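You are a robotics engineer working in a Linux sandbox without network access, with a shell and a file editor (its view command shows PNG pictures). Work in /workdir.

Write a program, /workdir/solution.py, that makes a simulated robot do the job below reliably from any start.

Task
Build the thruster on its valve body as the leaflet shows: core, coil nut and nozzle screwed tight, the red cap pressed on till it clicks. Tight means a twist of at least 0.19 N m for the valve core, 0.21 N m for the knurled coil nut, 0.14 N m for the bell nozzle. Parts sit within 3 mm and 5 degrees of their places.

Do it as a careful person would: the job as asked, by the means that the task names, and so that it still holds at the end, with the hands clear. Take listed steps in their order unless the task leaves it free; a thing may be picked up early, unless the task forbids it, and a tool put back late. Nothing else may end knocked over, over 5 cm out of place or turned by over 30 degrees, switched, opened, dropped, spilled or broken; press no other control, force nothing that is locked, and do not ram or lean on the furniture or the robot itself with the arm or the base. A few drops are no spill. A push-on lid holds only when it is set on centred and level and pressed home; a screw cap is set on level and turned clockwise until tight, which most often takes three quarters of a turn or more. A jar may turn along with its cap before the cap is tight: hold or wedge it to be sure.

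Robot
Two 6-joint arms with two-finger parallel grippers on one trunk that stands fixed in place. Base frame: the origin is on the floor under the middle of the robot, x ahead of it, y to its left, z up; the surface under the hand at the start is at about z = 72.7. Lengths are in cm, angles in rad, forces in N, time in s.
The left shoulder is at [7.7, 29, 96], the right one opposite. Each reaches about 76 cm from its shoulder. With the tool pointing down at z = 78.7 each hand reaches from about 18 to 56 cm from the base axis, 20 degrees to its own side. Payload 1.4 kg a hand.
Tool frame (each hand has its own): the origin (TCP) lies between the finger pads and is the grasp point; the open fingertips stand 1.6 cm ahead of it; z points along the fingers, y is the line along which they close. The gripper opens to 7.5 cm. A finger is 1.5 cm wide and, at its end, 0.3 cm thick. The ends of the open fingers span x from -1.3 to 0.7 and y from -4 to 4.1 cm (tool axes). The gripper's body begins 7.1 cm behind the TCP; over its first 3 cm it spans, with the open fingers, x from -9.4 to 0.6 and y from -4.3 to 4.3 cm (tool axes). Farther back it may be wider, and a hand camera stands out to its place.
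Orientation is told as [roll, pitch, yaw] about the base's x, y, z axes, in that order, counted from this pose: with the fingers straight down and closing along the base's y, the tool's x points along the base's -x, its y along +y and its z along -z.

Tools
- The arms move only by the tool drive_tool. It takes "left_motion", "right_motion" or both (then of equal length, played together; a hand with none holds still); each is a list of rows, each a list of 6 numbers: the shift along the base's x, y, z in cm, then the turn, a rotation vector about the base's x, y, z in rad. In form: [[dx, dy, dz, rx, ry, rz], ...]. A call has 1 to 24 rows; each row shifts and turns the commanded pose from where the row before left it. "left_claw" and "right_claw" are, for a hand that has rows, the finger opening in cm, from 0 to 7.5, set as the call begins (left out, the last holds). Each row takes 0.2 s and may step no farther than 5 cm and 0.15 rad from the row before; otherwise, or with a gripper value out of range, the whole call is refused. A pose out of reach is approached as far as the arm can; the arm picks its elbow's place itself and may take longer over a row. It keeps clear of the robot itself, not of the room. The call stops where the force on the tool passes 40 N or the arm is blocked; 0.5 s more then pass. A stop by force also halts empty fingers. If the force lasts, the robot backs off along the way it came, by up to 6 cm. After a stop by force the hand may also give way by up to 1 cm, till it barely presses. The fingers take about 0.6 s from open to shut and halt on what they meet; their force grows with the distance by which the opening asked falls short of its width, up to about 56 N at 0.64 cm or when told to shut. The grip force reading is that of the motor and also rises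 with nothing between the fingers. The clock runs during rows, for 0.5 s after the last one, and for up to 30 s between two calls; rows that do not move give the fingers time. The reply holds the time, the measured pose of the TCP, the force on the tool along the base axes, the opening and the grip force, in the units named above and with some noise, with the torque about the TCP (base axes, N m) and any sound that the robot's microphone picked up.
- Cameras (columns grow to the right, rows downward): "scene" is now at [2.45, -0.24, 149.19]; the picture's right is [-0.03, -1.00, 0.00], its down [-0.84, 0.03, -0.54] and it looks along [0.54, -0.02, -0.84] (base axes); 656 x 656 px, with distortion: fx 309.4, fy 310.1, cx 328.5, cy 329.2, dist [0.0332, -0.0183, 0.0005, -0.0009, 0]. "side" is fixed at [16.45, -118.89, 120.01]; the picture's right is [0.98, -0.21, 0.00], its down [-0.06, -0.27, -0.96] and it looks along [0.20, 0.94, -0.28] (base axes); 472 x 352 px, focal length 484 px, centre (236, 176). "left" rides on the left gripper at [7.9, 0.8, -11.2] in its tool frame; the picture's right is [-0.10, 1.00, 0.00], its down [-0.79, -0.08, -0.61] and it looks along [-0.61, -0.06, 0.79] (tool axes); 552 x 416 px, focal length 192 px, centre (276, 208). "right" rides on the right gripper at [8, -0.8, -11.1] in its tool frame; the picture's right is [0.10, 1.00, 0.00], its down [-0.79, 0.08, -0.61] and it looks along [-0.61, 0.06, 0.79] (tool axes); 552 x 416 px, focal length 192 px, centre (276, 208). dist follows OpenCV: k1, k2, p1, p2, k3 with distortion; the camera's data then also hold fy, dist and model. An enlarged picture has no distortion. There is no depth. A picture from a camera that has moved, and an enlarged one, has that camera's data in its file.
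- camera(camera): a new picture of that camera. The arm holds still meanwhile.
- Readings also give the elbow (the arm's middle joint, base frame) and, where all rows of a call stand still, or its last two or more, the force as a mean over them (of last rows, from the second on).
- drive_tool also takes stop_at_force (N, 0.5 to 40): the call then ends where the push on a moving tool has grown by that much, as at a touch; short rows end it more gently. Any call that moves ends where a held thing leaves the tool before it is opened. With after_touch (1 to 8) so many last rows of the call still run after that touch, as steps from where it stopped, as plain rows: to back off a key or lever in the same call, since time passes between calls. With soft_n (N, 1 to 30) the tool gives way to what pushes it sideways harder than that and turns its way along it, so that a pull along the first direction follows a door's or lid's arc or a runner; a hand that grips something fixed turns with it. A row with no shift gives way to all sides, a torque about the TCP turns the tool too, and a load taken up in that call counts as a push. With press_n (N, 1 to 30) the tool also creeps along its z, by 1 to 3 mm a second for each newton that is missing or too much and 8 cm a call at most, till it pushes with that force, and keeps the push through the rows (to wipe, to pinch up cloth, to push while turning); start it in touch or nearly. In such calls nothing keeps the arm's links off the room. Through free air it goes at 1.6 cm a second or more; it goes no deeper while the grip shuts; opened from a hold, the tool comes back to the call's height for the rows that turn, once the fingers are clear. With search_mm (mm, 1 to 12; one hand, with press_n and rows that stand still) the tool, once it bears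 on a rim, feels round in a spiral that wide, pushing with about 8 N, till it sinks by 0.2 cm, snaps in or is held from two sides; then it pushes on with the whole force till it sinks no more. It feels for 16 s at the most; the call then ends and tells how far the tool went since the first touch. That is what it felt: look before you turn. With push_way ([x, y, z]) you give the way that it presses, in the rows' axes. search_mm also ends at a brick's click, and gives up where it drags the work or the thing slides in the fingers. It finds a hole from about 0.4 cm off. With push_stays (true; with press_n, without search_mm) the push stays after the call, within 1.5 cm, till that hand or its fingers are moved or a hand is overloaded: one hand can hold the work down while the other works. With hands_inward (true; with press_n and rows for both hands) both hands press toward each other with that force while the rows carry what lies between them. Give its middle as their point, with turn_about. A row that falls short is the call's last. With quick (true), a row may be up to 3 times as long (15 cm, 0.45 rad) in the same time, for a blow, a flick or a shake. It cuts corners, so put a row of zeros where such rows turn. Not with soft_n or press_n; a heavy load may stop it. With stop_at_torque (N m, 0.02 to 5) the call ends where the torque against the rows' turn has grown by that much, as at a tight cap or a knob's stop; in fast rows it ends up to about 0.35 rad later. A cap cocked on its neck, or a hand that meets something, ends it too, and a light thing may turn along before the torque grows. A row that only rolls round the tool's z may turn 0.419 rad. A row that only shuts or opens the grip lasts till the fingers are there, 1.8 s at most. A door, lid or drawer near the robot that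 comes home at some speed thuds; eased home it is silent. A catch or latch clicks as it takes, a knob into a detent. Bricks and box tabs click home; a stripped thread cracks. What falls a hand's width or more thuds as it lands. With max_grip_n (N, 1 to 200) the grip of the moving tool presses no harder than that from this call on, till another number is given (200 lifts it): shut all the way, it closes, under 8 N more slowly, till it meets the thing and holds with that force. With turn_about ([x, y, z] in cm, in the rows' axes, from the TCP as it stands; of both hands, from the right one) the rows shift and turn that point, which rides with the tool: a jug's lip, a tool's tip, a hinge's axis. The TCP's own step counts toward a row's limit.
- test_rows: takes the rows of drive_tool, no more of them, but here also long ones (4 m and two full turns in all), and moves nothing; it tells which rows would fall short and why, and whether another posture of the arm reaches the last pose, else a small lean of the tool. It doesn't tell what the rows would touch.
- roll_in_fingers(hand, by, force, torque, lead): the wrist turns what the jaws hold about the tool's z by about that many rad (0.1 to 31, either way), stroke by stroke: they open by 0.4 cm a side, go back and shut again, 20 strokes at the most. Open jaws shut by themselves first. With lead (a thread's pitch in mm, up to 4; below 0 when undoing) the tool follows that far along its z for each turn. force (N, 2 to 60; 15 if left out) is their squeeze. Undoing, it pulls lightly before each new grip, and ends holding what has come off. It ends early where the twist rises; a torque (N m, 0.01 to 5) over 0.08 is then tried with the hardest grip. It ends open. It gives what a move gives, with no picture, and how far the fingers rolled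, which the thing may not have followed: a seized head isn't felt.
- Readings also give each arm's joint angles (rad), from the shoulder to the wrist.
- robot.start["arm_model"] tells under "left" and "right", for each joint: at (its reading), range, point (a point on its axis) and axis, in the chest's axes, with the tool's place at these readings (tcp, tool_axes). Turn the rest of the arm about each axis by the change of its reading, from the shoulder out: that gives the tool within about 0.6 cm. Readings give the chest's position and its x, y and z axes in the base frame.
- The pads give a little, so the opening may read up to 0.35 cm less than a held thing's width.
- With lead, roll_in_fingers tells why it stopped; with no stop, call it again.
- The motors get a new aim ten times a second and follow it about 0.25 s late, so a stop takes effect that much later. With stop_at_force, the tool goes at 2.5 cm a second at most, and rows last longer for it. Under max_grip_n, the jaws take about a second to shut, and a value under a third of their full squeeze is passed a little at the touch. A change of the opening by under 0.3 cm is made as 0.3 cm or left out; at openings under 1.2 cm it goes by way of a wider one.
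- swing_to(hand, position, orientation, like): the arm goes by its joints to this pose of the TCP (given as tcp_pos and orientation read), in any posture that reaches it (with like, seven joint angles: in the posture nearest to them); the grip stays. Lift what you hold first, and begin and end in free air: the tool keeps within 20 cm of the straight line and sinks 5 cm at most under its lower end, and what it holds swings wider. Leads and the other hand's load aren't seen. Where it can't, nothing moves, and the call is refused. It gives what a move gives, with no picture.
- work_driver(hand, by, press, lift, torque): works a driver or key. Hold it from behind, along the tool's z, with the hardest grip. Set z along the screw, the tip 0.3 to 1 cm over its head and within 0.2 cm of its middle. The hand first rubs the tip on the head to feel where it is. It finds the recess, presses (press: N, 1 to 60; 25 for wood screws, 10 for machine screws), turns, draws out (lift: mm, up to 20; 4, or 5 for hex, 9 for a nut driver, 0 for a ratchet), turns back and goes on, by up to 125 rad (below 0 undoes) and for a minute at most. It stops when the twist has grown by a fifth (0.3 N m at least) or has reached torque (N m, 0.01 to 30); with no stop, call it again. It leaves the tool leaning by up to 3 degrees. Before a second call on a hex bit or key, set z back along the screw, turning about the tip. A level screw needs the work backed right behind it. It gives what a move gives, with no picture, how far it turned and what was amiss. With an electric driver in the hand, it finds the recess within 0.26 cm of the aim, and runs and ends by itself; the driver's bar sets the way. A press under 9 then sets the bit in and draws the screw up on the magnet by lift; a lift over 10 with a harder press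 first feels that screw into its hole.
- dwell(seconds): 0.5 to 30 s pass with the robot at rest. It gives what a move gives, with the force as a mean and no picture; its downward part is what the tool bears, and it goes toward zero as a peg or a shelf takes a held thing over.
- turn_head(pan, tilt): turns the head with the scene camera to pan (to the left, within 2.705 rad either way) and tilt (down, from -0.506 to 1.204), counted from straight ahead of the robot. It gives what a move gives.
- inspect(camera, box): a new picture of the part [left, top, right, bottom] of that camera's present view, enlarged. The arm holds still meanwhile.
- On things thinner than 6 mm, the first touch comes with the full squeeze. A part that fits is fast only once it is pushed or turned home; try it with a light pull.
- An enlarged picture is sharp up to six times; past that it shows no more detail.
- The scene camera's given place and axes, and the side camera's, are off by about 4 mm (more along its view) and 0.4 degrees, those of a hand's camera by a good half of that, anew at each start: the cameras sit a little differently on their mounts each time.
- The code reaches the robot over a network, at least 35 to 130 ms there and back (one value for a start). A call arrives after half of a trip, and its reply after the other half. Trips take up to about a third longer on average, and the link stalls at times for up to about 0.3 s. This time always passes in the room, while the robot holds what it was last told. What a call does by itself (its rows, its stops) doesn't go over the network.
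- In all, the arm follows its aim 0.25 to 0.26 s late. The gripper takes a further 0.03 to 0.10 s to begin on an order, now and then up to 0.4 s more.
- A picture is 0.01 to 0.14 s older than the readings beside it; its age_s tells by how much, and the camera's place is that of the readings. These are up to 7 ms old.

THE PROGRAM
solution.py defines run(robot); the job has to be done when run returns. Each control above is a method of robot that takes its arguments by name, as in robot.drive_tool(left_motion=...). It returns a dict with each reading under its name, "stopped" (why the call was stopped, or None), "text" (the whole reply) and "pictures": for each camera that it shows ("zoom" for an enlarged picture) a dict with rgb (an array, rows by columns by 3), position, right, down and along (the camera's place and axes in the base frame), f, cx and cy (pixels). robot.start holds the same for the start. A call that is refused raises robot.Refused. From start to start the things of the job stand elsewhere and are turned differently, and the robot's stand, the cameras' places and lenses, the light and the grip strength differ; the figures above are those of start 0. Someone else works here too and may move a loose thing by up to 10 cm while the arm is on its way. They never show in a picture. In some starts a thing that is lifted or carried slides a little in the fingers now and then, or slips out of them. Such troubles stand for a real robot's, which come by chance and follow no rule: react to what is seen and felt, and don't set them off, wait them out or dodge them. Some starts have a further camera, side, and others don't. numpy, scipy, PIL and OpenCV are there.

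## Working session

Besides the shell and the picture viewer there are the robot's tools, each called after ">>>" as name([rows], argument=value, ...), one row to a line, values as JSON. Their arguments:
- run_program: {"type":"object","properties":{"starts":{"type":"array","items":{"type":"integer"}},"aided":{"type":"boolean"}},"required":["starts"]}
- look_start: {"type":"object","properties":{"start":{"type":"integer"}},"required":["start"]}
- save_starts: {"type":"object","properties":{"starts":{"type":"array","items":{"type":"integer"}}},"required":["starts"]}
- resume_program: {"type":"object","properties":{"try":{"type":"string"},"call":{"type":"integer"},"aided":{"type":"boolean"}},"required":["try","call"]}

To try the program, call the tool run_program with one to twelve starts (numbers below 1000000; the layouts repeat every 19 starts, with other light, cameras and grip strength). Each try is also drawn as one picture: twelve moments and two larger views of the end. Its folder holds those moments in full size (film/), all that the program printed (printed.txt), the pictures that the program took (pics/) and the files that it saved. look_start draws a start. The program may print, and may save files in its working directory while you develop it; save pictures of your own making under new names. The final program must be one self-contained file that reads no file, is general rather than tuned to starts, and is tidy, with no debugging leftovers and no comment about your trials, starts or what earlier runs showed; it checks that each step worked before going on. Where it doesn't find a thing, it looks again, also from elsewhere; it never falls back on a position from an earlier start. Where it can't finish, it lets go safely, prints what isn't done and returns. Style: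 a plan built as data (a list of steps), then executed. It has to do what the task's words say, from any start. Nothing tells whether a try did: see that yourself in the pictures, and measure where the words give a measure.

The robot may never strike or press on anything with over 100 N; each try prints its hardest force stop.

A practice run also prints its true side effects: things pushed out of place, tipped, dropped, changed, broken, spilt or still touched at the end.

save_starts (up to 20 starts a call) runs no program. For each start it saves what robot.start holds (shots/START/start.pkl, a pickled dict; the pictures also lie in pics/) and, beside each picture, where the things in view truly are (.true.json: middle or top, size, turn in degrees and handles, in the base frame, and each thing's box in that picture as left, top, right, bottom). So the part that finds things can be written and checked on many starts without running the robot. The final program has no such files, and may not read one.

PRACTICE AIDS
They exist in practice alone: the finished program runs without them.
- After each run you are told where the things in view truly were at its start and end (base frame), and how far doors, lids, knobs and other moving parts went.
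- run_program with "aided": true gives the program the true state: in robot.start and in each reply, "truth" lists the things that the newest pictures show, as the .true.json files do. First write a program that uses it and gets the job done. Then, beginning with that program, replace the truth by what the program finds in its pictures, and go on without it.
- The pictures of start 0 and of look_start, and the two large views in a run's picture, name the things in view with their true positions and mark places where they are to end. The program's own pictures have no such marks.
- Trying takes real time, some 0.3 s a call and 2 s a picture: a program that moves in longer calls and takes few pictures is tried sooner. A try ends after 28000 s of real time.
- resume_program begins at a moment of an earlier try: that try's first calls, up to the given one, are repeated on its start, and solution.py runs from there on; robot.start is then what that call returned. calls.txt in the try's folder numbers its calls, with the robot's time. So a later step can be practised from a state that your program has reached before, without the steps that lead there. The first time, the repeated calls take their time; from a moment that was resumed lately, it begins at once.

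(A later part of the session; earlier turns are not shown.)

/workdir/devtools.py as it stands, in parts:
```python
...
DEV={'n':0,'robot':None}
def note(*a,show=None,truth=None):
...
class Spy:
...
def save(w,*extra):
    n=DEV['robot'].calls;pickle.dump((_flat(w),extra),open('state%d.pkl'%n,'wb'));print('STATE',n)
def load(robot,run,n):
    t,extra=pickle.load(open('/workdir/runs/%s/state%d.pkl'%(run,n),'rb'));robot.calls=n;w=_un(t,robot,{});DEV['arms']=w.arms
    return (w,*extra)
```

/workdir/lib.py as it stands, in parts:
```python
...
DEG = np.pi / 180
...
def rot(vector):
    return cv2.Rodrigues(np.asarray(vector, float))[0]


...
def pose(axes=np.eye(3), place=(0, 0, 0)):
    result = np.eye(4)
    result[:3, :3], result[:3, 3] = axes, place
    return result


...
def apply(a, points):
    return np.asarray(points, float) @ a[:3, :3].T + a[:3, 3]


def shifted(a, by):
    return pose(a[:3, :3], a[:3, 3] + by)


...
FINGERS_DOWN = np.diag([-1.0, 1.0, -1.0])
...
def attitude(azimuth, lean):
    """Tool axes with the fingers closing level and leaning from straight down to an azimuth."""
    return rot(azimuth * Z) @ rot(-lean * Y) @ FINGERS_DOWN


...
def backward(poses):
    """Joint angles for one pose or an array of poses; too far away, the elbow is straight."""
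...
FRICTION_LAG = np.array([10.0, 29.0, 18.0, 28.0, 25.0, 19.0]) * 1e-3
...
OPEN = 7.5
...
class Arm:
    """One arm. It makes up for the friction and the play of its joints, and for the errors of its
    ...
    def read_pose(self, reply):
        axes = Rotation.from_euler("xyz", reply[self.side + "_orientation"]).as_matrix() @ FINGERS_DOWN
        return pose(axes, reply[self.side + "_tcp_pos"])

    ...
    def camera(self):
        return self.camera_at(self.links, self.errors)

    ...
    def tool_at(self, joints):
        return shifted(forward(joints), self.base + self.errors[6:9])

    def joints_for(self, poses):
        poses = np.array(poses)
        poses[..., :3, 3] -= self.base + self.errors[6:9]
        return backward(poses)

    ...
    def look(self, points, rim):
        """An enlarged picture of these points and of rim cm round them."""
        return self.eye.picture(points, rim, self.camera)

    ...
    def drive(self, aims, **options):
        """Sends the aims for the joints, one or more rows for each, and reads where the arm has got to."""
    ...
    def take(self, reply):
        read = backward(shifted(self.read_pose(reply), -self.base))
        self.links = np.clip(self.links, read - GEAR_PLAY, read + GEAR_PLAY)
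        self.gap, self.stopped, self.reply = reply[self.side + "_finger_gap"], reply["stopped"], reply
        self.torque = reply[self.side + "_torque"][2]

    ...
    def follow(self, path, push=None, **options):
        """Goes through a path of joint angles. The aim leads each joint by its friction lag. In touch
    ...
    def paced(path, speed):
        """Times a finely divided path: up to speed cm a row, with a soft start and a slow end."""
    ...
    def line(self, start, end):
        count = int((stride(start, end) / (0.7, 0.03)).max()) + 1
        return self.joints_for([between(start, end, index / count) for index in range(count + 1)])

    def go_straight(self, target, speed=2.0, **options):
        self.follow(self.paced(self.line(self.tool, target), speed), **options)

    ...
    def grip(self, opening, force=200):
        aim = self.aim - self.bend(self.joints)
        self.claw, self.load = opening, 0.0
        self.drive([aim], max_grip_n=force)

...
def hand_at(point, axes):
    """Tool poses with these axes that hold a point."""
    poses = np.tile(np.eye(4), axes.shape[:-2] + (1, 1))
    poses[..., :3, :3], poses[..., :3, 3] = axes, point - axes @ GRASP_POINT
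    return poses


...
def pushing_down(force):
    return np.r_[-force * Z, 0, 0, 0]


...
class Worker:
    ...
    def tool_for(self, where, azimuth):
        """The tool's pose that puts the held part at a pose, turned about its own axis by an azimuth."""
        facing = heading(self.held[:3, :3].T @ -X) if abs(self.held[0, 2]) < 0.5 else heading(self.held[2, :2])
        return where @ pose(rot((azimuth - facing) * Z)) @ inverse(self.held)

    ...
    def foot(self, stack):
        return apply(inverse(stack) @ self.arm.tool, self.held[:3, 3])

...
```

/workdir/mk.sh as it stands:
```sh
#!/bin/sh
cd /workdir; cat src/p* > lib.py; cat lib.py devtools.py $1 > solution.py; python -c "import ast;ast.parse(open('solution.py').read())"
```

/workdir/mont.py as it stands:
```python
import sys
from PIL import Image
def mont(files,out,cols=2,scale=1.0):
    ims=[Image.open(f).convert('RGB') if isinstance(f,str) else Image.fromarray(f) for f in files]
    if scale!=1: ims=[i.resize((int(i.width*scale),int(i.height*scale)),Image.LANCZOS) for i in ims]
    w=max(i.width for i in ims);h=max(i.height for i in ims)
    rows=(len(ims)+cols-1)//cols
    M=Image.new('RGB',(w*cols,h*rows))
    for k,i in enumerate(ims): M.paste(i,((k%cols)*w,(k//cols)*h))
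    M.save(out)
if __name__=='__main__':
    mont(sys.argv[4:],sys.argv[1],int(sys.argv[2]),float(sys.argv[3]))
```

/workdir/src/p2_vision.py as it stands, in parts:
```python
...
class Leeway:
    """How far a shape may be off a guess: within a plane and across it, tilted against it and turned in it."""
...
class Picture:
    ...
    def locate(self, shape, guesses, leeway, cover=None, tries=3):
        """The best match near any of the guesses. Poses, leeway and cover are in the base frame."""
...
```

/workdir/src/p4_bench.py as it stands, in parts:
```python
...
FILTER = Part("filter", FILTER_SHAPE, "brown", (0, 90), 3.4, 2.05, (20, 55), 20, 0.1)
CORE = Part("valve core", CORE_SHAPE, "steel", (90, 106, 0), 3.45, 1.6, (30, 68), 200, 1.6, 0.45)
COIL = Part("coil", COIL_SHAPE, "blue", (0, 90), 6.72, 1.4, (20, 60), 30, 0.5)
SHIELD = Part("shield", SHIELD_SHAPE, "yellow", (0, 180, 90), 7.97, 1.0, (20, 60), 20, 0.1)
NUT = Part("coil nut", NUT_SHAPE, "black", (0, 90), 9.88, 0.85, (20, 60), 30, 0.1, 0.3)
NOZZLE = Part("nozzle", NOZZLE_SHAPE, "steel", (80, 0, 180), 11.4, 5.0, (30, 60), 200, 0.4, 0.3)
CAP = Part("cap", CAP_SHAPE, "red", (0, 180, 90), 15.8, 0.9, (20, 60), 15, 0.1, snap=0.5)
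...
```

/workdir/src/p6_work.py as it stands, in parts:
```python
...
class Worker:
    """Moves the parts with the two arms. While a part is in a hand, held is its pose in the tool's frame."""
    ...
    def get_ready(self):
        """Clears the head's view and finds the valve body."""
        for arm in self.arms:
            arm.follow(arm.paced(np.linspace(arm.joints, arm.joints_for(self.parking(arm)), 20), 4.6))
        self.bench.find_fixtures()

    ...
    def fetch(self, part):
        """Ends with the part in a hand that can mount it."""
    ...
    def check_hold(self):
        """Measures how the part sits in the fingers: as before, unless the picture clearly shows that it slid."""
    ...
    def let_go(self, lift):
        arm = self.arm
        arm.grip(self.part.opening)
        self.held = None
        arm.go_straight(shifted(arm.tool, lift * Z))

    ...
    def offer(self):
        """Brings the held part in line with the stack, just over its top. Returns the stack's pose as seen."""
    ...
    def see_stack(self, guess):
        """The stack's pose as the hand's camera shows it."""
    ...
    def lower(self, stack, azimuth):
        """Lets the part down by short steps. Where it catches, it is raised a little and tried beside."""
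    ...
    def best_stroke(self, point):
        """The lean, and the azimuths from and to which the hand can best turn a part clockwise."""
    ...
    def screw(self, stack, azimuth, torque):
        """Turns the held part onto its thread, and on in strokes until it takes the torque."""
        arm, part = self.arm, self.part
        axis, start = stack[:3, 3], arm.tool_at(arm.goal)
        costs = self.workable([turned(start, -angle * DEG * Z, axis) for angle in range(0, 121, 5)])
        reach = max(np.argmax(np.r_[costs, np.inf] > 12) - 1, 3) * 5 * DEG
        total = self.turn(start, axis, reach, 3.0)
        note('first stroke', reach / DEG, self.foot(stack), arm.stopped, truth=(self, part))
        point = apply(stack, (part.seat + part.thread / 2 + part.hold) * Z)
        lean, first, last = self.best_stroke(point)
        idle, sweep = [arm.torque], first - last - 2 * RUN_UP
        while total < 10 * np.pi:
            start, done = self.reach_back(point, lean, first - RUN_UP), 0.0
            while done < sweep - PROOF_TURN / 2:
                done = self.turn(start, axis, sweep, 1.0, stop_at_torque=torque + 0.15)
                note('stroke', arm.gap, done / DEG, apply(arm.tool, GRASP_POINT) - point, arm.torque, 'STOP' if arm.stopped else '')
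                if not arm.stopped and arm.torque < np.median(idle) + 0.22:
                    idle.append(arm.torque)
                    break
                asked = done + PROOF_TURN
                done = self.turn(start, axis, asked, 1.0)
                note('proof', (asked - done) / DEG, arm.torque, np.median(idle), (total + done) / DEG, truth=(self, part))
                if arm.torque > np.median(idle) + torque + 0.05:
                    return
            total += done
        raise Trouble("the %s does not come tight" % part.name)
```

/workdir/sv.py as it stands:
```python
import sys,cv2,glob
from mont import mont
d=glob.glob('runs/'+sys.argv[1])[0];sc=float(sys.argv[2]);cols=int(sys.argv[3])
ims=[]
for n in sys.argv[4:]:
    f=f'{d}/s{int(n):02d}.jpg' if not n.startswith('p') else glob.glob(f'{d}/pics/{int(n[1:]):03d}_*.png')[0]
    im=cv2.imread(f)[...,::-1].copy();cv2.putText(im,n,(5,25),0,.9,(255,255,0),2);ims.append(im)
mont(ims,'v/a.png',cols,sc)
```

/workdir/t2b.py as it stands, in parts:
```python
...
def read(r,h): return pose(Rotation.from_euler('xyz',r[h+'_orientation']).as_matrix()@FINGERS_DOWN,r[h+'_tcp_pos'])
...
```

>>> run_program(starts=[2,5], aided=true)

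```text
start 2: the program crashed; ended at 466 s after 341 calls; force stops 0; side effects: th nut is still touched; picture: runs/018_start2/film.png
truly, at the start (base frame, cm): sintered gas filter middle [41.2, -9.3, 74.0], turned 153.0 degrees; solenoid coil middle [36.7, 30.4, 74.1], turned 166.0 degrees; coil shield middle [34.0, -15.0, 73.6], turned 53.0 degrees; valve core middle [25.6, -29.0, 74.8], turned -158.0 degrees; knurled coil nut middle [28.5, 3.5, 73.4], turned 171.0 degrees; bell nozzle middle [30.3, 9.7, 74.3], turned 51.0 degrees; nozzle dust cap middle [52.9, 33.5, 73.5], turned 151.0 degrees
truly, at the end (base frame, cm): sintered gas filter middle [47.0, 4.0, 77.4], turned 144.0 degrees; solenoid coil middle [47.1, 4.0, 80.8], turned 175.0 degrees; coil shield middle [47.0, 4.0, 81.6], turned 93.0 degrees; valve core middle [47.0, 4.0, 80.7], turned -77.0 degrees; knurled coil nut middle [47.0, 4.0, 84.3], turned -86.0 degrees; bell nozzle middle [30.3, 9.7, 74.3], turned 51.0 degrees; nozzle dust cap middle [52.9, 33.5, 73.5], turned 151.0 degrees; leaflet middle [69.7, 17.5, 86.0], turned -92.0 degrees; mirror segment middle [34.0, -57.0, 73.5], turned -96.0 degrees; mirror segment middle [34.0, -66.0, 73.5], turned -70.0 degrees; mirror segment middle [42.5, -57.0, 73.5], turned -76.0 degrees; mirror segment middle [42.5, -66.0, 73.5], turned -87.0 degrees
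 t0
267@390 after 0.62 <34>
STATE 267
268@395 travel [-0.32 -0.21 -0.63]
270@395 grasp coil nut left 0.74 False
272@403 travel [0.12 -0.02 0.26]
273@403 hover 0.75 [0.13 0.08 0.14] <35>
276@407 at part [0.02 -0.04 -0.04]
278@410 gap 2.79 2.98 28.10
279@410 hold 0.59 0.71 0.71 [0.11 -0.02 1.69] [0.60 -0.48 -0.50] <36>
279@410 offer 350.00 0.13
280@415 travel [-0.33 -0.14 -0.07]
281@415 hold 0.70 0.70 0.70 [0.14 -0.02 1.64] [0.03 -0.09 -0.03] <37>
282@415 stack 0.64 [0.02 -0.13 -0.06 -0.22 -0.20 -0.38] foot [0.31 0.24 15.00] <38>
285@418 stack 0.65 [0.17 0.14 -0.03 -0.03 -0.27 0.04] foot [-0.16 -0.22 13.59] <39>
288@421 settled [-0.04 -0.00 12.95]
STATE 288
289@422 lower 12.15 [-0.26 -0.00 11.85] [0.90 -0.80 1.10]
290@423 lower 11.35 [-0.21 -0.06 11.53] [-1.20 -0.30 4.90]
291@424 lower 10.55 [-0.10 -0.12 11.35] [-3.30 1.00 7.50]
297@429 beside (0.15, 0) [0.01 0.02 11.69] T [47.2, 4.0, 84.8] y-86.0 t8
298@430 lower 10.85 [-0.15 0.02 11.23] [-4.00 0.50 2.10]
301@432 beside (-0.15, 0) [-0.16 0.02 11.39] T [47.0, 4.0, 84.4] y-88.0 t0
302@433 lower 10.73 [-0.21 -0.01 11.01] [-3.30 1.20 7.80]
303@434 lower 9.93 [-0.16 -0.07 10.86] [-6.90 1.90 13.70]
309@439 beside (0.3, 0) [0.02 0.13 11.05] T [47.0, 4.0, 84.3] y-87.0 t1
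310@440 lower 10.36 [-0.01 0.15 10.91] [-4.60 1.60 7.20]
316@444 beside (-0.3, 0) [-0.07 0.12 11.08] T [47.0, 4.0, 84.3] y-85.0 t0
317@446 lower 10.41 [0.01 0.19 10.86] [-5.50 0.80 11.30]
320@447 beside (0, 0.12) [-0.00 0.14 11.15] T [47.0, 3.9, 84.4] y-86.0 t0
321@448 lower 10.36 [-0.01 0.14 10.90] [-5.60 1.20 9.40]
326@452 beside (0, -0.12) [-0.08 -0.06 11.24] T [47.0, 3.9, 84.5] y-83.0 t1
327@454 lower 10.40 [-0.02 0.08 10.92] [-6.10 2.20 10.80]
333@458 beside (0.48, 0) [0.10 0.20 11.04] T [47.1, 4.0, 84.3] y-87.0 t2
334@459 lower 10.42 [0.10 0.16 10.93] [-8.00 2.80 9.90]
340@464 beside (-0.48, 0) [-0.10 0.03 11.15] T [47.0, 4.0, 84.3] y-84.0 t1
341@466 lower 10.43 [-0.10 -0.01 10.97] [0.90 -1.20 2.50]
Traceback (most recent call last):
  File "solution.py", line 1356, in run
    w.lower(st,az);seated(w,st);note('seated',truth=(w,p));save(w,st,az)
    ~~~~~~~^^^^^^^
  File "solution.py", line 1210, in lower
    raise Trouble("the %s does not go onto its place" % part.name)
<run_path>.Trouble: the coil nut does not go onto its place

start 5: the program crashed; ended at 447 s after 306 calls; force stops 0; side effects: th nut is still touched; picture: runs/018_start5/film.png
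truly, at the start (base frame, cm): sintered gas filter middle [25.1, 12.6, 74.0], turned -83.0 degrees; solenoid coil middle [54.4, 24.8, 74.1], turned 119.0 degrees; coil shield middle [54.2, -30.0, 73.6], turned 93.0 degrees; valve core middle [40.9, -18.4, 74.8], turned 116.0 degrees; knurled coil nut middle [30.2, 0.1, 73.4], turned -103.0 degrees; bell nozzle middle [48.3, -7.2, 74.3], turned 123.0 degrees; nozzle dust cap middle [42.9, 45.5, 73.5], turned 14.0 degrees; mirror segment middle [39.0, -57.0, 73.5], turned -96.0 degrees; mirror segment middle [47.5, -57.0, 73.5], turned -76.0 degrees; mirror segment middle [39.0, -66.0, 73.5], turned -70.0 degrees; mirror segment middle [47.5, -66.0, 73.5], turned -87.0 degrees; leaflet middle [71.5, 12.9, 86.0], turned -89.0 degrees
truly, at the end (base frame, cm): sintered gas filter middle [52.0, 4.0, 77.4], turned -144.0 degrees; solenoid coil middle [52.0, 3.9, 80.8], turned 48.0 degrees; coil shield middle [52.0, 3.9, 81.6], turned 105.0 degrees; valve core middle [52.0, 4.0, 80.7], turned -130.0 degrees; knurled coil nut middle [52.0, 4.0, 84.2], turned 15.0 degrees; bell nozzle middle [48.3, -7.2, 74.3], turned 123.0 degrees; nozzle dust cap middle [42.9, 45.5, 73.5], turned 14.0 degrees; leaflet middle [71.5, 12.9, 86.0], turned -89.0 degrees; mirror segment middle [39.0, -57.0, 73.5], turned -96.0 degrees; mirror segment middle [39.0, -66.0, 73.5], turned -70.0 degrees; mirror segment middle [47.5, -57.0, 73.5], turned -76.0 degrees; mirror segment middle [47.5, -66.0, 73.5], turned -87.0 degrees
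0, 81.6] y105.0 t0
229@366 after 0.58 <33>
STATE 229
230@371 travel [-0.01 -0.13 -0.69]
232@371 grasp coil nut left 0.78 False
234@379 travel [0.13 0.06 0.36]
235@379 hover 0.76 [0.05 0.01 0.10] <34>
237@382 at part [-0.03 -0.08 -0.05]
239@385 gap 2.81 2.98 31.00
240@385 hold 0.57 0.71 0.71 [-0.18 0.09 1.90] [-0.02 -1.17 0.05] <35>
240@385 offer 0.00 0.19
241@391 travel [-0.17 0.33 -0.30]
242@391 hold 0.74 0.74 0.74 [-0.18 0.09 1.91] [-0.02 -0.09 0.01] <36>
243@391 stack 0.66 [0.07 -0.02 -0.17 0.10 -0.48 0.21] foot [0.26 -0.27 15.32] <37>
246@393 stack 0.65 [0.07 0.00 -0.11 0.20 -0.49 0.22] foot [-0.02 0.00 13.58] <38>
251@399 settled [-0.07 0.05 12.64]
STATE 251
252@400 lower 11.84 [-0.23 0.18 11.50] [-2.30 0.20 2.30]
253@401 lower 11.04 [-0.19 0.17 11.41] [-2.70 -0.70 5.90]
259@406 beside (0.15, 0) [-0.01 0.11 11.63] T [52.3, 4.0, 84.8] y12.0 t1
260@407 lower 10.91 [-0.02 0.13 11.52] [-4.20 2.90 4.10]
264@410 beside (-0.15, 0) [-0.14 0.05 11.61] T [52.1, 3.9, 84.7] y14.0 t1
265@411 lower 11.02 [-0.31 0.18 11.03] [-2.70 0.90 2.70]
266@412 lower 10.22 [-0.30 0.09 10.93] [-4.80 0.60 8.10]
272@417 beside (0.3, 0) [-0.18 0.14 11.08] T [52.0, 4.0, 84.3] y14.0 t0
273@418 lower 10.43 [-0.23 0.10 10.99] [-9.00 3.20 6.20]
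279@423 beside (-0.3, 0) [-0.27 0.05 11.11] T [52.0, 4.0, 84.3] y14.0 t0
280@424 lower 10.49 [-0.24 -0.03 10.99] [-8.10 2.80 11.70]
283@426 beside (0, 0.12) [-0.08 0.12 11.16] T [52.0, 4.0, 84.3] y16.0 t0
284@428 lower 10.49 [-0.16 0.10 10.98] [-7.00 2.30 8.20]
290@432 beside (0, -0.12) [-0.14 0.13 11.08] T [52.0, 4.0, 84.3] y15.0 t0
291@434 lower 10.48 [-0.21 0.11 11.00] [-7.60 3.60 4.80]
297@439 beside (0.48, 0) [-0.06 0.12 11.15] T [52.0, 4.0, 84.3] y13.0 t0
298@440 lower 10.50 [-0.07 0.05 11.00] [-12.50 6.50 7.90]
304@445 beside (-0.48, 0) [-0.14 0.01 11.17] T [52.0, 4.0, 84.3] y14.0 t0
305@446 lower 10.50 [-0.09 0.20 10.79] [-7.60 3.30 11.00]
306@447 lower 9.93 [-0.06 0.23 10.75] [-8.60 2.80 13.40]
Traceback (most recent call last):
  File "solution.py", line 1356, in run
    w.lower(st,az);seated(w,st);note('seated',truth=(w,p));save(w,st,az)
    ~~~~~~~^^^^^^^
  File "solution.py", line 1210, in lower
    raise Trouble("the %s does not go onto its place" % part.name)
<run_path>.Trouble: the coil nut does not go onto its place
```

```bash
cd /workdir; export OMP_NUM_THREADS=1 OPENBLAS_NUM_THREADS=1
sed -i 's/30, 0.1, 0.3)/30, 0.1, 1.0)/' src/p4_bench.py
sed -i 's/while total < 10 \* np.pi/while total < 18 * np.pi/' src/p6_work.py
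python - <<'E'
s=open('src/p6_work.py').read()
s=s.replace('''        point = apply(stack, (part.seat + part.thread / 2 + part.hold) * Z)
        lean, first, last = self.best_stroke(point)
''','''        lean, first, last = self.best_stroke(apply(stack, (part.seat + part.hold) * Z))
''')
s=s.replace('''            start, done = self.reach_back''','''            point = apply(stack, (part.seat + part.thread * max(1 - total / (6 * np.pi), 0) + part.hold) * Z)
            start, done = self.reach_back''')
s=s.replace("'STOP' if arm.stopped else '')","'STOP' if arm.stopped else '', truth=(self, part))")
open('src/p6_work.py','w').write(s)
E
cat > e8.py <<'E'
RESUME=None
ORDER=(FILTER,CORE,COIL,SHIELD,NUT,NOZZLE,CAP)
def seated(w,st):
    if w.held is not None:
        h=w.held.copy();w.check_hold();s2=w.see_stack(st);w.held=h
def run(robot):
    robot=Spy(robot);extra=[]
    if RESUME: w,*extra=load(robot,*RESUME)
    else: w=Worker(robot);DEV['arms']=w.arms;w.get_ready()
    DEV['ctx']=lambda:dict(part=w.part.name,mounted={p.name:h for p,h in w.bench.mounted.items()},body=w.bench.body,truth=dict(robot.truth))
    for p in ORDER:
        if p in w.bench.mounted: continue
        if extra: (st,az),extra=extra,[]
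        else:
          save(w)
          for k in range(3):
            try: w.fetch(p);st,az=w.offer();break
            except Trouble as e: print('TROUBLE',e);w.held=None;w.arm.claw=OPEN
          save(w,st,az)
        a=w.arm
        w.lower(st,az);seated(w,st);note('seated',truth=(w,p));save(w,st,az)
        if p is CAP: return
        if p.thread: w.screw(st,az,0.21)
        w.let_go(max(w.bench.top,p.seat+p.height)-p.seat-p.hold+2.5);w.bench.mounted[p]=p.seat;note('done',truth=(w,p))
        pic=a.look(apply(st,[2.5*Z,(w.bench.top-2)*Z]),4.5);m=pic.locate(w.bench.stack,[st],Leeway(a.camera[:3,2],.7,.25,.4*DEG,.4*DEG),a.hides);note('after',m.quality,show=(pic,w.bench.stack,m.pose))
    save(w)
E
sed -i "1s/.*/RESUME=('018_start5',251)/" e8.py; ./mk.sh e8.py
```

```text
(no output)
```

>>> resume_program(try="018_start5", call=251, aided=true)

```text
start 5: the program crashed; ended at 1009 s after 362 calls; force stops 0; side effects: th cap is still touched; picture: runs/019_start5/film.png
truly, at the start (base frame, cm): sintered gas filter middle [25.1, 12.6, 74.0], turned -83.0 degrees; solenoid coil middle [54.4, 24.8, 74.1], turned 119.0 degrees; coil shield middle [54.2, -30.0, 73.6], turned 93.0 degrees; valve core middle [40.9, -18.4, 74.8], turned 116.0 degrees; knurled coil nut middle [30.2, 0.1, 73.4], turned -103.0 degrees; bell nozzle middle [48.3, -7.2, 74.3], turned 123.0 degrees; nozzle dust cap middle [42.9, 45.5, 73.5], turned 14.0 degrees; mirror segment middle [39.0, -57.0, 73.5], turned -96.0 degrees; mirror segment middle [47.5, -57.0, 73.5], turned -76.0 degrees; mirror segment middle [39.0, -66.0, 73.5], turned -70.0 degrees; mirror segment middle [47.5, -66.0, 73.5], turned -87.0 degrees; leaflet middle [71.5, 12.9, 86.0],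 turned -89.0 degrees
truly, at the end (base frame, cm): sintered gas filter middle [52.0, 4.0, 77.4], turned -144.0 degrees; solenoid coil middle [52.0, 4.0, 80.8], turned -77.0 degrees; coil shield middle [52.0, 4.0, 81.6], turned 21.0 degrees; valve core middle [52.0, 4.0, 80.7], turned -130.0 degrees; knurled coil nut middle [52.0, 4.0, 83.2], turned 13.0 degrees; bell nozzle middle [52.0, 4.0, 86.9], turned -154.0 degrees; nozzle dust cap middle [51.4, 4.5, 90.3], turned -60.0 degrees; leaflet middle [71.5, 12.9, 86.0], turned -89.0 degrees; mirror segment middle [39.0, -57.0, 73.5], turned -96.0 degrees; mirror segment middle [39.0, -66.0, 73.5], turned -70.0 degrees; mirror segment middle [47.5, -57.0, 73.5], turned -76.0 degrees; mirror segment middle [47.5, -66.0, 73.5], turned -87.0 degrees
 STOP T [52.0, 4.0, 86.9] y-151.0 t0
529@923 proof 3.82 0.33 0.06 1089.58 T [52.0, 4.0, 86.9] y-154.0 t0
532@925 done T [52.0, 4.0, 86.9] y-154.0 t0
533@925 after 0.67 <13>
STATE 533
534@931 travel [-0.32 -0.47 -0.60]
536@931 grasp cap left 3.13 False
537@935 travel [-0.20 -0.17 -0.02]
538@935 hover 0.75 [-0.23 0.77 0.24] <14>
541@939 at part [0.14 0.08 -0.01]
543@943 gap 4.49 4.60 14.40
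544@943 hold 0.58 0.59 0.60 [0.32 0.06 1.34] [-0.09 -0.53 0.06] <15>
544@943 offer 330.00 0.22
545@947 travel [0.09 0.42 0.25]
546@947 hold 0.58 0.60 0.59 [0.34 0.07 1.31] [-0.07 0.15 0.04] <16>
547@947 stack 0.65 [0.29 0.08 0.23 -0.26 -0.56 0.36] foot [-0.22 -0.57 18.74] <17>
553@953 stack 0.64 [0.10 -0.08 0.02 -0.30 -0.44 0.23] foot [0.23 0.14 18.22] <18>
557@958 settled [-0.01 0.02 17.34]
STATE 557
558@959 lower 16.54 [0.10 0.30 16.70] [-0.50 0.30 5.40]
559@960 lower 16.05 [0.16 0.26 16.61] [0.10 0.80 8.70]
565@965 beside (0.15, 0) [0.13 -0.10 17.27] T [52.0, 4.1, 91.1] y-63.0 t2
566@967 lower 16.05 [0.14 0.14 16.55] [-1.00 1.20 4.50]
572@972 beside (-0.15, 0) [0.04 -0.02 17.06] T [51.9, 4.1, 90.8] y-64.0 t2
573@974 lower 16.05 [0.05 0.22 16.67] [3.40 -2.00 1.60]
577@977 beside (0.3, 0) [0.18 -0.13 17.12] T [52.0, 4.0, 90.8] y-61.0 t3
578@978 lower 16.05 [0.50 0.13 16.67] [-3.50 2.10 1.20]
584@983 beside (-0.3, 0) [-0.35 0.20 16.78] T [51.5, 4.4, 90.5] y-62.0 t2
585@984 lower 16.05 [-0.15 0.31 16.68] [2.40 -1.10 2.30]
591@989 beside (0, 0.12) [0.13 0.08 17.21] T [52.0, 4.3, 90.9] y-58.0 t3
592@990 lower 16.05 [0.18 0.25 16.58] [0.30 0.50 4.70]
598@996 beside (0, -0.12) [0.06 -0.16 17.18] T [51.9, 4.0, 90.9] y-61.0 t3
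599@997 lower 16.05 [0.01 0.12 16.52] [0.60 1.20 4.90]
605@1002 beside (0.48, 0) [0.33 -0.18 17.23] T [52.2, 4.0, 91.0] y-59.0 t4
606@1003 lower 16.05 [0.27 0.08 16.62] [-4.30 1.80 0.10]
612@1008 beside (-0.48, 0) [-0.32 0.19 17.01] T [51.6, 4.4, 90.7] y-61.0 t3
613@1009 lower 16.05 [-0.46 0.36 16.62] [2.30 -1.10 1.90]
Traceback (most recent call last):
  File "solution.py", line 1365, in run
    w.lower(st,az);seated(w,st);note('seated',truth=(w,p));save(w,st,az)
    ~~~~~~~^^^^^^^
  File "solution.py", line 1210, in lower
    raise Trouble("the %s does not go onto its place" % part.name)
<run_path>.Trouble: the cap does not go onto its place
```

```bash
cd /workdir; awk -F@ '$1+0<=530' runs/019_start5/printed.txt | grep -v ' back \|STATE\|travel' | cut -c1-150 | head -90
```

```text
252@400 lower 11.84 [-0.23 0.18 11.50] [-1.10 0.20 2.90]
253@401 lower 11.04 [-0.18 0.16 11.42] [-3.40 0.40 5.70]
259@406 beside (0.15, 0) [-0.03 0.12 11.67] T [52.3, 4.0, 84.8] y12.0 t1
260@407 lower 10.92 [-0.04 0.09 11.52] [-3.10 1.60 4.10]
265@411 beside (-0.15, 0) [-0.11 0.01 11.64] T [52.2, 3.8, 84.8] y12.0 t1
266@412 lower 11.02 [-0.09 -0.00 11.47] [-1.80 0.40 7.20]
272@417 beside (0.3, 0) [0.04 0.16 11.70] T [52.3, 4.0, 84.8] y12.0 t2
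273@418 lower 10.97 [-0.02 0.08 11.54] [-5.20 2.30 4.10]
279@423 beside (-0.3, 0) [-0.01 0.07 11.75] T [52.3, 4.0, 84.8] y13.0 t1
280@424 lower 11.04 [-0.03 0.06 11.44] [-2.10 0.40 8.00]
283@426 beside (0, 0.12) [-0.01 0.08 11.60] T [52.2, 4.0, 84.7] y13.0 t4
284@427 lower 10.94 [-0.03 0.10 11.43] [-6.10 2.30 4.60]
290@432 beside (0, -0.12) [0.04 0.04 11.62] T [52.2, 4.0, 84.7] y13.0 t4
291@433 lower 10.93 [-0.01 0.01 11.45] [-8.30 2.60 3.00]
297@438 beside (0.48, 0) [0.08 -0.02 11.66] T [52.3, 3.9, 84.7] y13.0 t4
298@439 lower 10.95 [0.07 0.01 11.44] [-7.60 2.70 4.10]
304@444 beside (-0.48, 0) [-0.30 -0.04 11.51] T [52.0, 4.0, 84.6] y13.0 t6
305@446 lower 10.94 [-0.30 0.04 11.03] [-2.70 -0.30 8.60]
306@446 lower 10.63 [-0.29 0.10 10.91] [-3.10 -0.10 10.30]
307@446 hold 0.65 0.65 0.65 [-0.13 0.09 1.84] [0.40 0.38 -0.32] <01>
308@446 stack 0.68 [0.07 -0.01 -0.25 -0.07 -0.41 0.66] foot [-0.39 0.06 11.08] <02>
309@446 seated T [52.0, 4.0, 84.2] y13.0 t0
311@452 first stroke 105.00 [-0.09 0.20 10.68] T [52.0, 4.0, 84.2] y-91.0 t0
311@452 stroke 6.10 45 40 -100
319@470 stroke 2.84 134.66 [-0.20 -0.31 0.27] 0.06  T [52.0, 4.0, 84.1] y131.0 t0
325@485 stroke 2.87 135.00 [-0.17 -0.15 -0.17] 0.07  T [52.0, 4.0, 84.1] y-2.0 t0
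331@500 stroke 2.84 134.31 [-0.21 -0.13 -0.43] 0.06  T [52.0, 4.0, 84.0] y-138.0 t0
337@515 stroke 2.87 135.00 [-0.20 -0.12 -0.37] 0.04  T [52.0, 4.0, 83.9] y89.0 t0
343@530 stroke 2.87 135.09 [-0.22 -0.12 -0.41] 0.03  T [52.0, 4.0, 83.9] y-47.0 t0
349@545 stroke 2.87 135.04 [-0.20 -0.10 -0.31] 0.05  T [52.0, 4.0, 83.8] y-179.0 t0
355@560 stroke 2.87 135.16 [-0.19 -0.15 -0.27] 0.08  T [52.0, 4.0, 83.7] y45.0 t0
361@575 stroke 2.84 134.94 [-0.20 -0.02 -0.35] 0.06  T [52.0, 4.0, 83.7] y-87.0 t0
367@591 stroke 2.90 134.69 [-0.20 -0.03 -0.33] 0.06  T [52.0, 4.0, 83.6] y139.0 t0
373@607 stroke 2.84 135.14 [-0.24 -0.12 -0.37] 0.14  T [52.0, 4.0, 83.6] y5.0 t0
379@623 stroke 2.90 134.81 [-0.22 -0.14 -0.33] 0.02  T [52.0, 4.0, 83.5] y-129.0 t0
385@638 stroke 2.81 128.88 [-0.25 -0.21 -0.45] -0.09 STOP T [52.0, 4.0, 83.4] y103.0 t0
387@640 proof 1.44 0.08 0.06 1725.05 T [52.0, 4.0, 83.4] y95.0 t0
395@657 stroke 3.37 5.90 [-0.09 0.26 -0.28] -0.27 STOP T [52.0, 4.0, 83.4] y88.0 t0
397@659 proof 3.56 0.22 0.06 1736.39 T [52.0, 4.0, 83.4] y82.0 t0
399@665 stroke 3.43 131.82 [0.12 -0.13 -0.43] 0.32  T [52.0, 4.0, 83.3] y-49.0 t0
401@666 proof 2.14 0.30 0.06 1863.73 T [52.0, 4.0, 83.3] y-57.0 t0
409@683 stroke 2.87 134.35 [-0.20 -0.20 -0.39] 0.10  T [52.0, 4.0, 83.3] y166.0 t0
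415@700 stroke 2.84 135.02 [-0.22 -0.17 -0.42] 0.12  T [52.0, 4.0, 83.2] y32.0 t0
421@712 stroke 2.87 20.77 [-0.12 -0.14 -0.28] -0.13 STOP T [52.0, 4.0, 83.2] y14.0 t0
423@713 proof 3.99 0.46 0.06 2158.87 T [52.0, 4.0, 83.2] y13.0 t0
426@716 done T [52.0, 4.0, 83.2] y13.0 t0
427@716 after 0.61 <03>
430@722 grasp nozzle right 7.06 True
432@728 hover 0.77 [0.01 -0.02 -0.19] <04>
435@732 at part [-0.04 0.13 -0.06]
437@735 gap 3.70 3.80 52.10
438@735 hold 0.69 0.74 0.74 [0.17 -0.01 1.39] [-0.19 -4.14 0.03] <05>
446@750 grasp nozzle left 0.59 False
449@758 hover 0.76 [-0.38 -0.23 -0.36] <06>
452@762 at part [0.13 -0.05 -0.06]
454@765 gap 3.66 3.80 51.90
455@765 hold 0.75 0.75 0.76 [0.22 0.09 1.39] [-1.65 0.61 1.59] <07>
455@765 offer 0.00 0.16
458@772 hold 0.67 0.68 0.68 [0.23 0.09 1.38] [-0.17 0.26 0.14] <08>
459@772 stack 0.67 [-0.04 0.22 -0.20 0.10 -0.52 0.15] foot [0.36 -0.39 14.93] <09>
463@776 stack 0.65 [0.11 0.03 0.02 -0.28 -0.73 0.30] foot [-0.10 0.06 13.16] <10>
465@778 settled [0.04 0.00 13.08]
466@779 lower 12.28 [-0.03 0.00 12.27] [-0.40 0.60 0.90]
467@780 lower 11.45 [0.07 -0.02 11.75] [-1.40 0.40 3.30]
468@780 hold 0.66 0.66 0.67 [0.23 0.09 1.39] [-0.12 0.63 0.06] <11>
469@780 stack 0.65 [0.09 0.03 -0.08 -0.34 -0.73 0.40] foot [0.04 -0.03 11.84] <12>
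470@780 seated T [52.0, 4.0, 87.2] y-155.0 t0
472@785 first stroke 100.00 [-0.18 -0.22 11.53] T [52.0, 4.0, 87.2] y104.0 t0
472@785 stroke 6.56 50 40 -100
478@801 stroke 3.63 134.43 [-0.07 -0.11 -0.37] 0.04  T [52.0, 4.0, 87.2] y-29.0 t0
484@816 stroke 3.66 98.08 [-0.21 -0.32 -0.32] -0.05 STOP T [52.0, 4.0, 87.1] y-126.0 t0
486@818 proof 3.33 0.11 0.06 338.09 T [52.0, 4.0, 87.1] y-133.0 t0
488@820 stroke 3.66 130.20 [-0.04 0.01 -0.39] 0.08  T [52.0, 4.0, 87.1] y-159.0 t0
497@841 stroke 3.63 135.68 [-0.10 -0.29 -0.51] 0.06  T [52.0, 4.0, 87.1] y63.0 t0
503@859 stroke 3.66 135.07 [-0.08 -0.13 -0.33] 0.06  T [52.0, 4.0, 87.0] y-72.0 t0
509@876 stroke 3.60 135.12 [-0.06 -0.11 -0.40] 0.05  T [52.0, 4.0, 87.0] y154.0 t0
515@893 stroke 3.66 135.04 [-0.07 -0.15 -0.34] 0.07  T [52.0, 4.0, 86.9] y19.0 t0
521@909 stroke 3.60 135.33 [-0.09 -0.16 -0.33] 0.03  T [52.0, 4.0, 86.9] y-116.0 t0
527@921 stroke 3.66 43.62 [-0.36 -0.34 -0.24] -0.30 STOP T [52.0, 4.0, 86.9] y-151.0 t0
529@923 proof 3.82 0.33 0.06 1089.58 T [52.0, 4.0, 86.9] y-154.0 t0
Traceback (most recent call last):
  File "solution.py", line 1365, in run
    w.lower(st,az);seated(w,st);note('seated',truth=(w,p));save(w,st,az)
    ~~~~~~~^^^^^^^
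  File "solution.py", line 1210, in lower
    raise Trouble("the %s does not go onto its place" % part.name)
```

```bash
cd /workdir; python sv.py 019_start5 1 3 7 8 10 13 16 18
```

```text
(no output)
```

View /workdir/v/a.png

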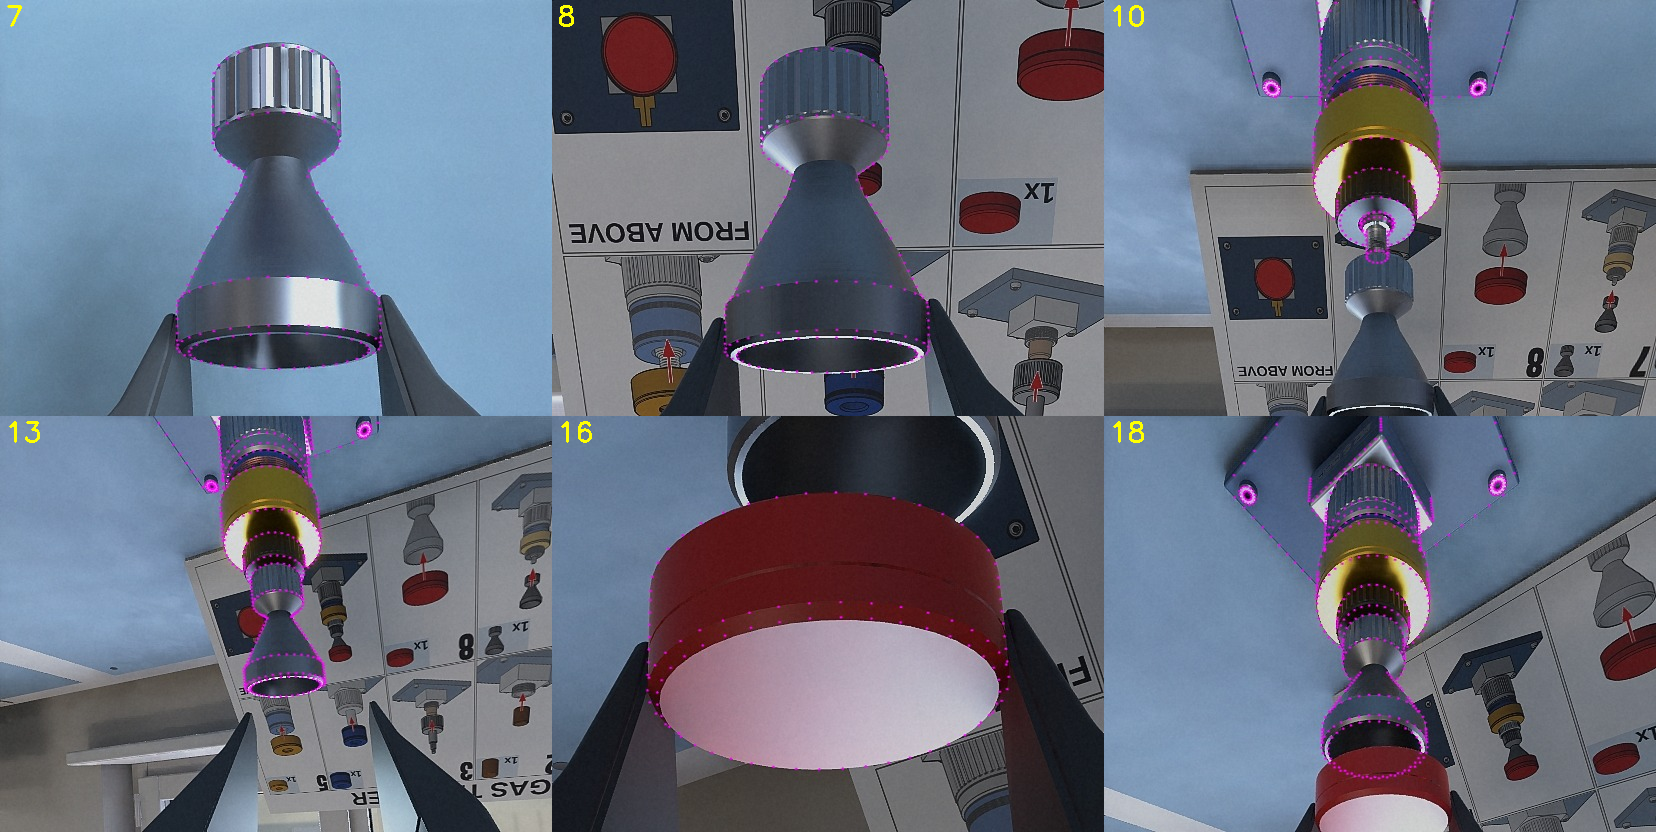

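```bash
cd /workdir; export OMP_NUM_THREADS=1 OPENBLAS_NUM_THREADS=1
sed -n '1,2p;305,308p' runs/019_start5/calls.txt;  sed -n '555,559p' runs/019_start5/calls.txt
cat > e9.py <<'E'
def run(robot):
    robot=Spy(robot);w,st,az=load(robot,'019_start5',557);a=w.arm;p=CAP
    for lv in (17.0,16.8):
        a.follow(a.paced(a.line(a.tool_at(a.goal),w.tool_for(st@pose(place=lv*Z),az)),.5),pushing_down(0));note(lv,w.foot(st),truth=(w,p))
    a.grip(0,40)
    for f in (5,10,15,20,25,30):
        a.drive([a.aim]*8,press_n=f,push_way=[0,0,-1]);note(f,w.foot(st),a.gap,a.reply[a.side+'_ft_force'],a.reply['text'].split('time_s')[0][:200],truth=(w,p))
E
./mk.sh e9.py
```

```text
1 3.0 s drive_tool
2 6.7 s drive_tool
305 445.6 s drive_tool
306 446.5 s drive_tool
307 446.6 s inspect
308 446.8 s inspect
555 955.6 s drive_tool
556 956.6 s drive_tool
557 957.6 s drive_tool
558 959.0 s drive_tool
559 960.0 s drive_tool
```

>>> resume_program(try="019_start5", call=557, aided=true)

```text
start 5: the program ran to its end; ended at 975 s after 17 calls; force stops 0; side effects: th cap is still touched; th nozzle is still touched; picture: runs/020_start5/film.png
truly, at the start (base frame, cm): sintered gas filter middle [25.1, 12.6, 74.0], turned -83.0 degrees; solenoid coil middle [54.4, 24.8, 74.1], turned 119.0 degrees; coil shield middle [54.2, -30.0, 73.6], turned 93.0 degrees; valve core middle [40.9, -18.4, 74.8], turned 116.0 degrees; knurled coil nut middle [30.2, 0.1, 73.4], turned -103.0 degrees; bell nozzle middle [48.3, -7.2, 74.3], turned 123.0 degrees; nozzle dust cap middle [42.9, 45.5, 73.5], turned 14.0 degrees; mirror segment middle [39.0, -57.0, 73.5], turned -96.0 degrees; mirror segment middle [47.5, -57.0, 73.5], turned -76.0 degrees; mirror segment middle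 [39.0, -66.0, 73.5], turned -70.0 degrees; mirror segment middle [47.5, -66.0, 73.5], turned -87.0 degrees; leaflet middle [71.5, 12.9, 86.0], turned -89.0 degrees
truly, at the end (base frame, cm): solenoid coil middle [52.0, 4.0, 80.8], turned -77.0 degrees; coil shield middle [52.0, 4.0, 81.6], turned 21.0 degrees; valve core middle [52.0, 4.0, 80.7], turned -130.0 degrees; knurled coil nut middle [52.0, 4.0, 83.2], turned 13.0 degrees; bell nozzle middle [52.0, 4.0, 86.9], turned -154.0 degrees; nozzle dust cap middle [54.2, 2.9, 83.9], turned -95.0 degrees; leaflet middle [71.5, 12.9, 86.0], turned -89.0 degrees; mirror segment middle [39.0, -57.0, 73.5], turned -96.0 degrees; mirror segment middle [39.0, -66.0, 73.5], turned -70.0 degrees; mirror segment middle [47.5, -57.0, 73.5], turned -76.0 degrees; mirror segment middle [47.5, -66.0, 73.5], turned -87.0 degrees
559@959 17.00 [0.32 0.39 17.07] T [52.2, 4.5, 90.8] y-59.0 t1
561@960 16.80 [0.25 0.39 16.78] T [52.2, 4.5, 90.5] y-59.0 t0
564@964 5 [0.42 0.33 16.63] 4.46 [0.10 0.70 7.80]  T [52.3, 4.5, 90.4] y-59.0 t0
566@966 10 [0.48 0.31 16.43] 4.46 [-0.50 2.00 10.90]  T [52.3, 4.4, 90.4] y-59.0 t0
568@968 15 [0.55 0.23 16.32] 4.46 [-3.10 2.00 13.90]  T [52.4, 4.4, 90.4] y-59.0 t0
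570@971 20 [0.88 0.03 16.12] 4.46 [-5.70 4.70 16.90]  T [52.7, 4.2, 90.4] y-60.0 t2
572@973 25 [2.55 -1.16 14.12] 4.52 [-2.10 -0.50 9.60]  T [54.3, 2.7, 88.2] y-98.0 t73
574@975 30 [2.53 -1.22 9.48] 4.46 [-5.00 3.40 18.00]  T [54.2, 2.9, 83.9] y-95.0 t71
```

```bash
cd /workdir; export OMP_NUM_THREADS=1 OPENBLAS_NUM_THREADS=1
cat > an4.py <<'E'
from dv import *
np.set_printoptions(suppress=True,precision=0,linewidth=220,floatmode='fixed')
def recs(*runs):
    out={}
    for run in runs:
        f=open(f'runs/{run}/drives.pkl','rb')
        while True:
            try: r=pickle.load(f);out[r[0]]=r
            except EOFError: break
    return [out[k] for k in sorted(out)]
def rp(r,s): return pose(Rotation.from_euler('xyz',r[s+'_orientation']).as_matrix()@FINGERS_DOWN,r[s+'_tcp_pos'])
def trace(runs,start):
    cmd={s:rp(start,s) for s in('left','right')};base={'left':np.array([6,30,96.]),'right':np.array([6,-30,96.])}
    q={s:backward(shifted(cmd[s],-base[s])) for s in cmd}
    for n,k,r,loads in recs(*runs):
        s='left' if 'left_motion' in k else 'right';aims=[backward(shifted(cmd[s],-base[s]))]
        for row in k[s+'_motion']:
            cmd[s]=pose(rot(row[3:])@cmd[s][:3,:3],cmd[s][:3,3]+row[:3]);aims.append(backward(shifted(cmd[s],-base[s])))
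        q2=backward(shifted(rp(r,s),-base[s]))
        if r['stopped']: cmd[s]=rp(r,s)
        yield dict(n=n,s=s,aims=np.array(aims),q0=q[s],q=q2,k=k,r=r,load=dict(loads).get(s,0))
        q[s]=q2
def startof(run):
    return pickle.load(open('shots/%s/start.pkl'%run,'rb'))
if __name__=='__main__':
    import os;print(os.listdir('shots'))
    for d in trace(['018_start5','019_start5'],startof('5')):
        if int(sys.argv[1])<=d['n']<=int(sys.argv[2]):
            f=lambda v:' '.join('%4.0f'%x for x in v*1e3)
            print(d['n'],d['s'][0],'%2d'%(len(d['aims'])-1),'daim',f(d['aims'][-1]-d['aims'][0]),'| dq',f(d['q']-d['q0']),'| lag',f(d['aims'][-1]-d['q']),'S' if d['r']['stopped'] else '')
E
python an4.py 228 253
```

```text
['3', '8', '5', '17', '9', '2', '11', '13', '6', '14', '7', '0', '10', '18', '15', '12', '16', '4', '1']
230 r 20 daim -1512 -816  574  791  -53  -98 | dq -1517 -854  520  818  -52  -67 | lag   23   17  -26   58  -93  -98 
233 l 24 daim -1766  114  143 -332 -609 -928 | dq -1787   51  180 -361 -585 -879 | lag   16   31  -12  -14  -51  -53 
234 l  8 daim  153  478  143 -551  -50 -184 | dq  147  476  169 -561  -55 -190 | lag   22   34  -39   -4  -45  -47 
236 l  5 daim    8  124   72 -183   -8  -13 | dq    8  126   43 -190   -8  -10 | lag   22   32  -10    4  -46  -51 
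237 l  2 daim  -18  -12   -7   65   55    9 | dq   -8   -2    2   13   14    2 | lag   11   22  -18   55   -5  -44 
238 l  1 daim    0    0    0    0    0    0 | dq    1    0   -1   16    2   -3 | lag   10   22  -17   39   -7  -41 
239 l  4 daim    6 -143  -54  138  -12    1 | dq    3  -99  -31  129    0   -0 | lag   14  -22  -40   48  -19  -39 
241 l 23 daim   91  155 -605  146 1039 1693 | dq   94  111 -672  252 1001 1660 | lag   11   22   27  -59   19   -7 
244 l  3 daim    2   -9   72  -76   -7   11 | dq    3    2   63  -66    1    8 | lag   10   11   36  -69   12   -4 
245 l  2 daim   -3   -0  -11   18    0   10 | dq   -1   -0    3   -4   -2   12 | lag    8   12   22  -47   14   -6 
247 l  2 daim   -1   17   26  -42    0  -46 | dq   -0   10   21  -29    2  -13 | lag    8   19   27  -60   12  -40 
248 l  2 daim   -0  -57   -5   11    0   43 | dq    0   -4    4   -5    0   11 | lag    7  -35   19  -44   12   -8 
249 l  2 daim    0   -1    0   -0   -0   -6 | dq    0   -0    1   -0   -0   -0 | lag    7  -35   18  -43   12  -13 
250 l  2 daim    0   -1    0   -0   -0    0 | dq    0    0    0    0    0    0 | lag    7  -36   18  -43   12  -13 
251 l  2 daim   -0    0   -0   -0   -0    0 | dq    0   -0    0    0   -0   -0 | lag    7  -36   18  -44   12  -13 
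252 l  3 daim   -1   78   29  -45   -2  -37 | dq   -0   15   26  -33   -1  -11 | lag    6   27   21  -55   12  -39 
253 l  2 daim    0   12   15  -27   -0   -0 | dq   -1    2    2   -6    1   -4 | lag    8   37   34  -75   11  -35 
```

```bash
cd /workdir; cat > e9.py <<'E'
def run(robot):
    robot=Spy(robot);a=Arm(robot,'left');DEV['arms']=[a]
    T=hand_at(np.array([48,4,93.]),attitude(-30*DEG,40*DEG))
    a.follow(a.paced(np.linspace(a.joints,a.joints_for(shifted(T,6*Z)),20),4));a.go_straight(T)
    rd=lambda: backward(shifted(a.read_pose(a.reply),-a.base))
    f=lambda v:' '.join('%5.1f'%x for x in v*1e3)
    def step(d,rows,waits=(0.5,0.5,2)):
        q0=rd();aim=a.aim
        a.drive([aim+d*(i+1)/rows for i in range(rows)]);q=rd();s='d '+' '.join('%3.0f'%x for x in d*1e3)+' r%d dq '%rows+f(q-q0)+' lag '+f(a.aim-q)+' creep'
        for t in waits:
            a.take(robot.dwell(seconds=t));q2=rd();s+=' |'+' '.join('%.1f'%x for x in (q2-q)*1e3);q=q2
        print(s)
    print('lag',f(a.aim-rd()))
    down=a.joints_for(shifted(T,-Z))-a.joints_for(T)
    for k in range(3): step(.5*down,3)
    for k in range(3): step(.15*down,1)
    step(.5*down,8)
    step(np.array([1,-1,-1,1,1,1])*2*FRICTION_LAG,2)
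    step(np.array([1,-1,-1,1,1,1])*.02,3)
    for k in range(8): step(np.array([1,-1,-1,1,1,1])*.003,1,(1,))
    step(-np.array([1,-1,-1,1,1,1])*1.5*FRICTION_LAG,2,(1,))
    for k in range(8): step(-np.array([1,-1,-1,1,1,1])*.004,1,(1,))
E
./mk.sh e9.py
```

```text
(no output)
```

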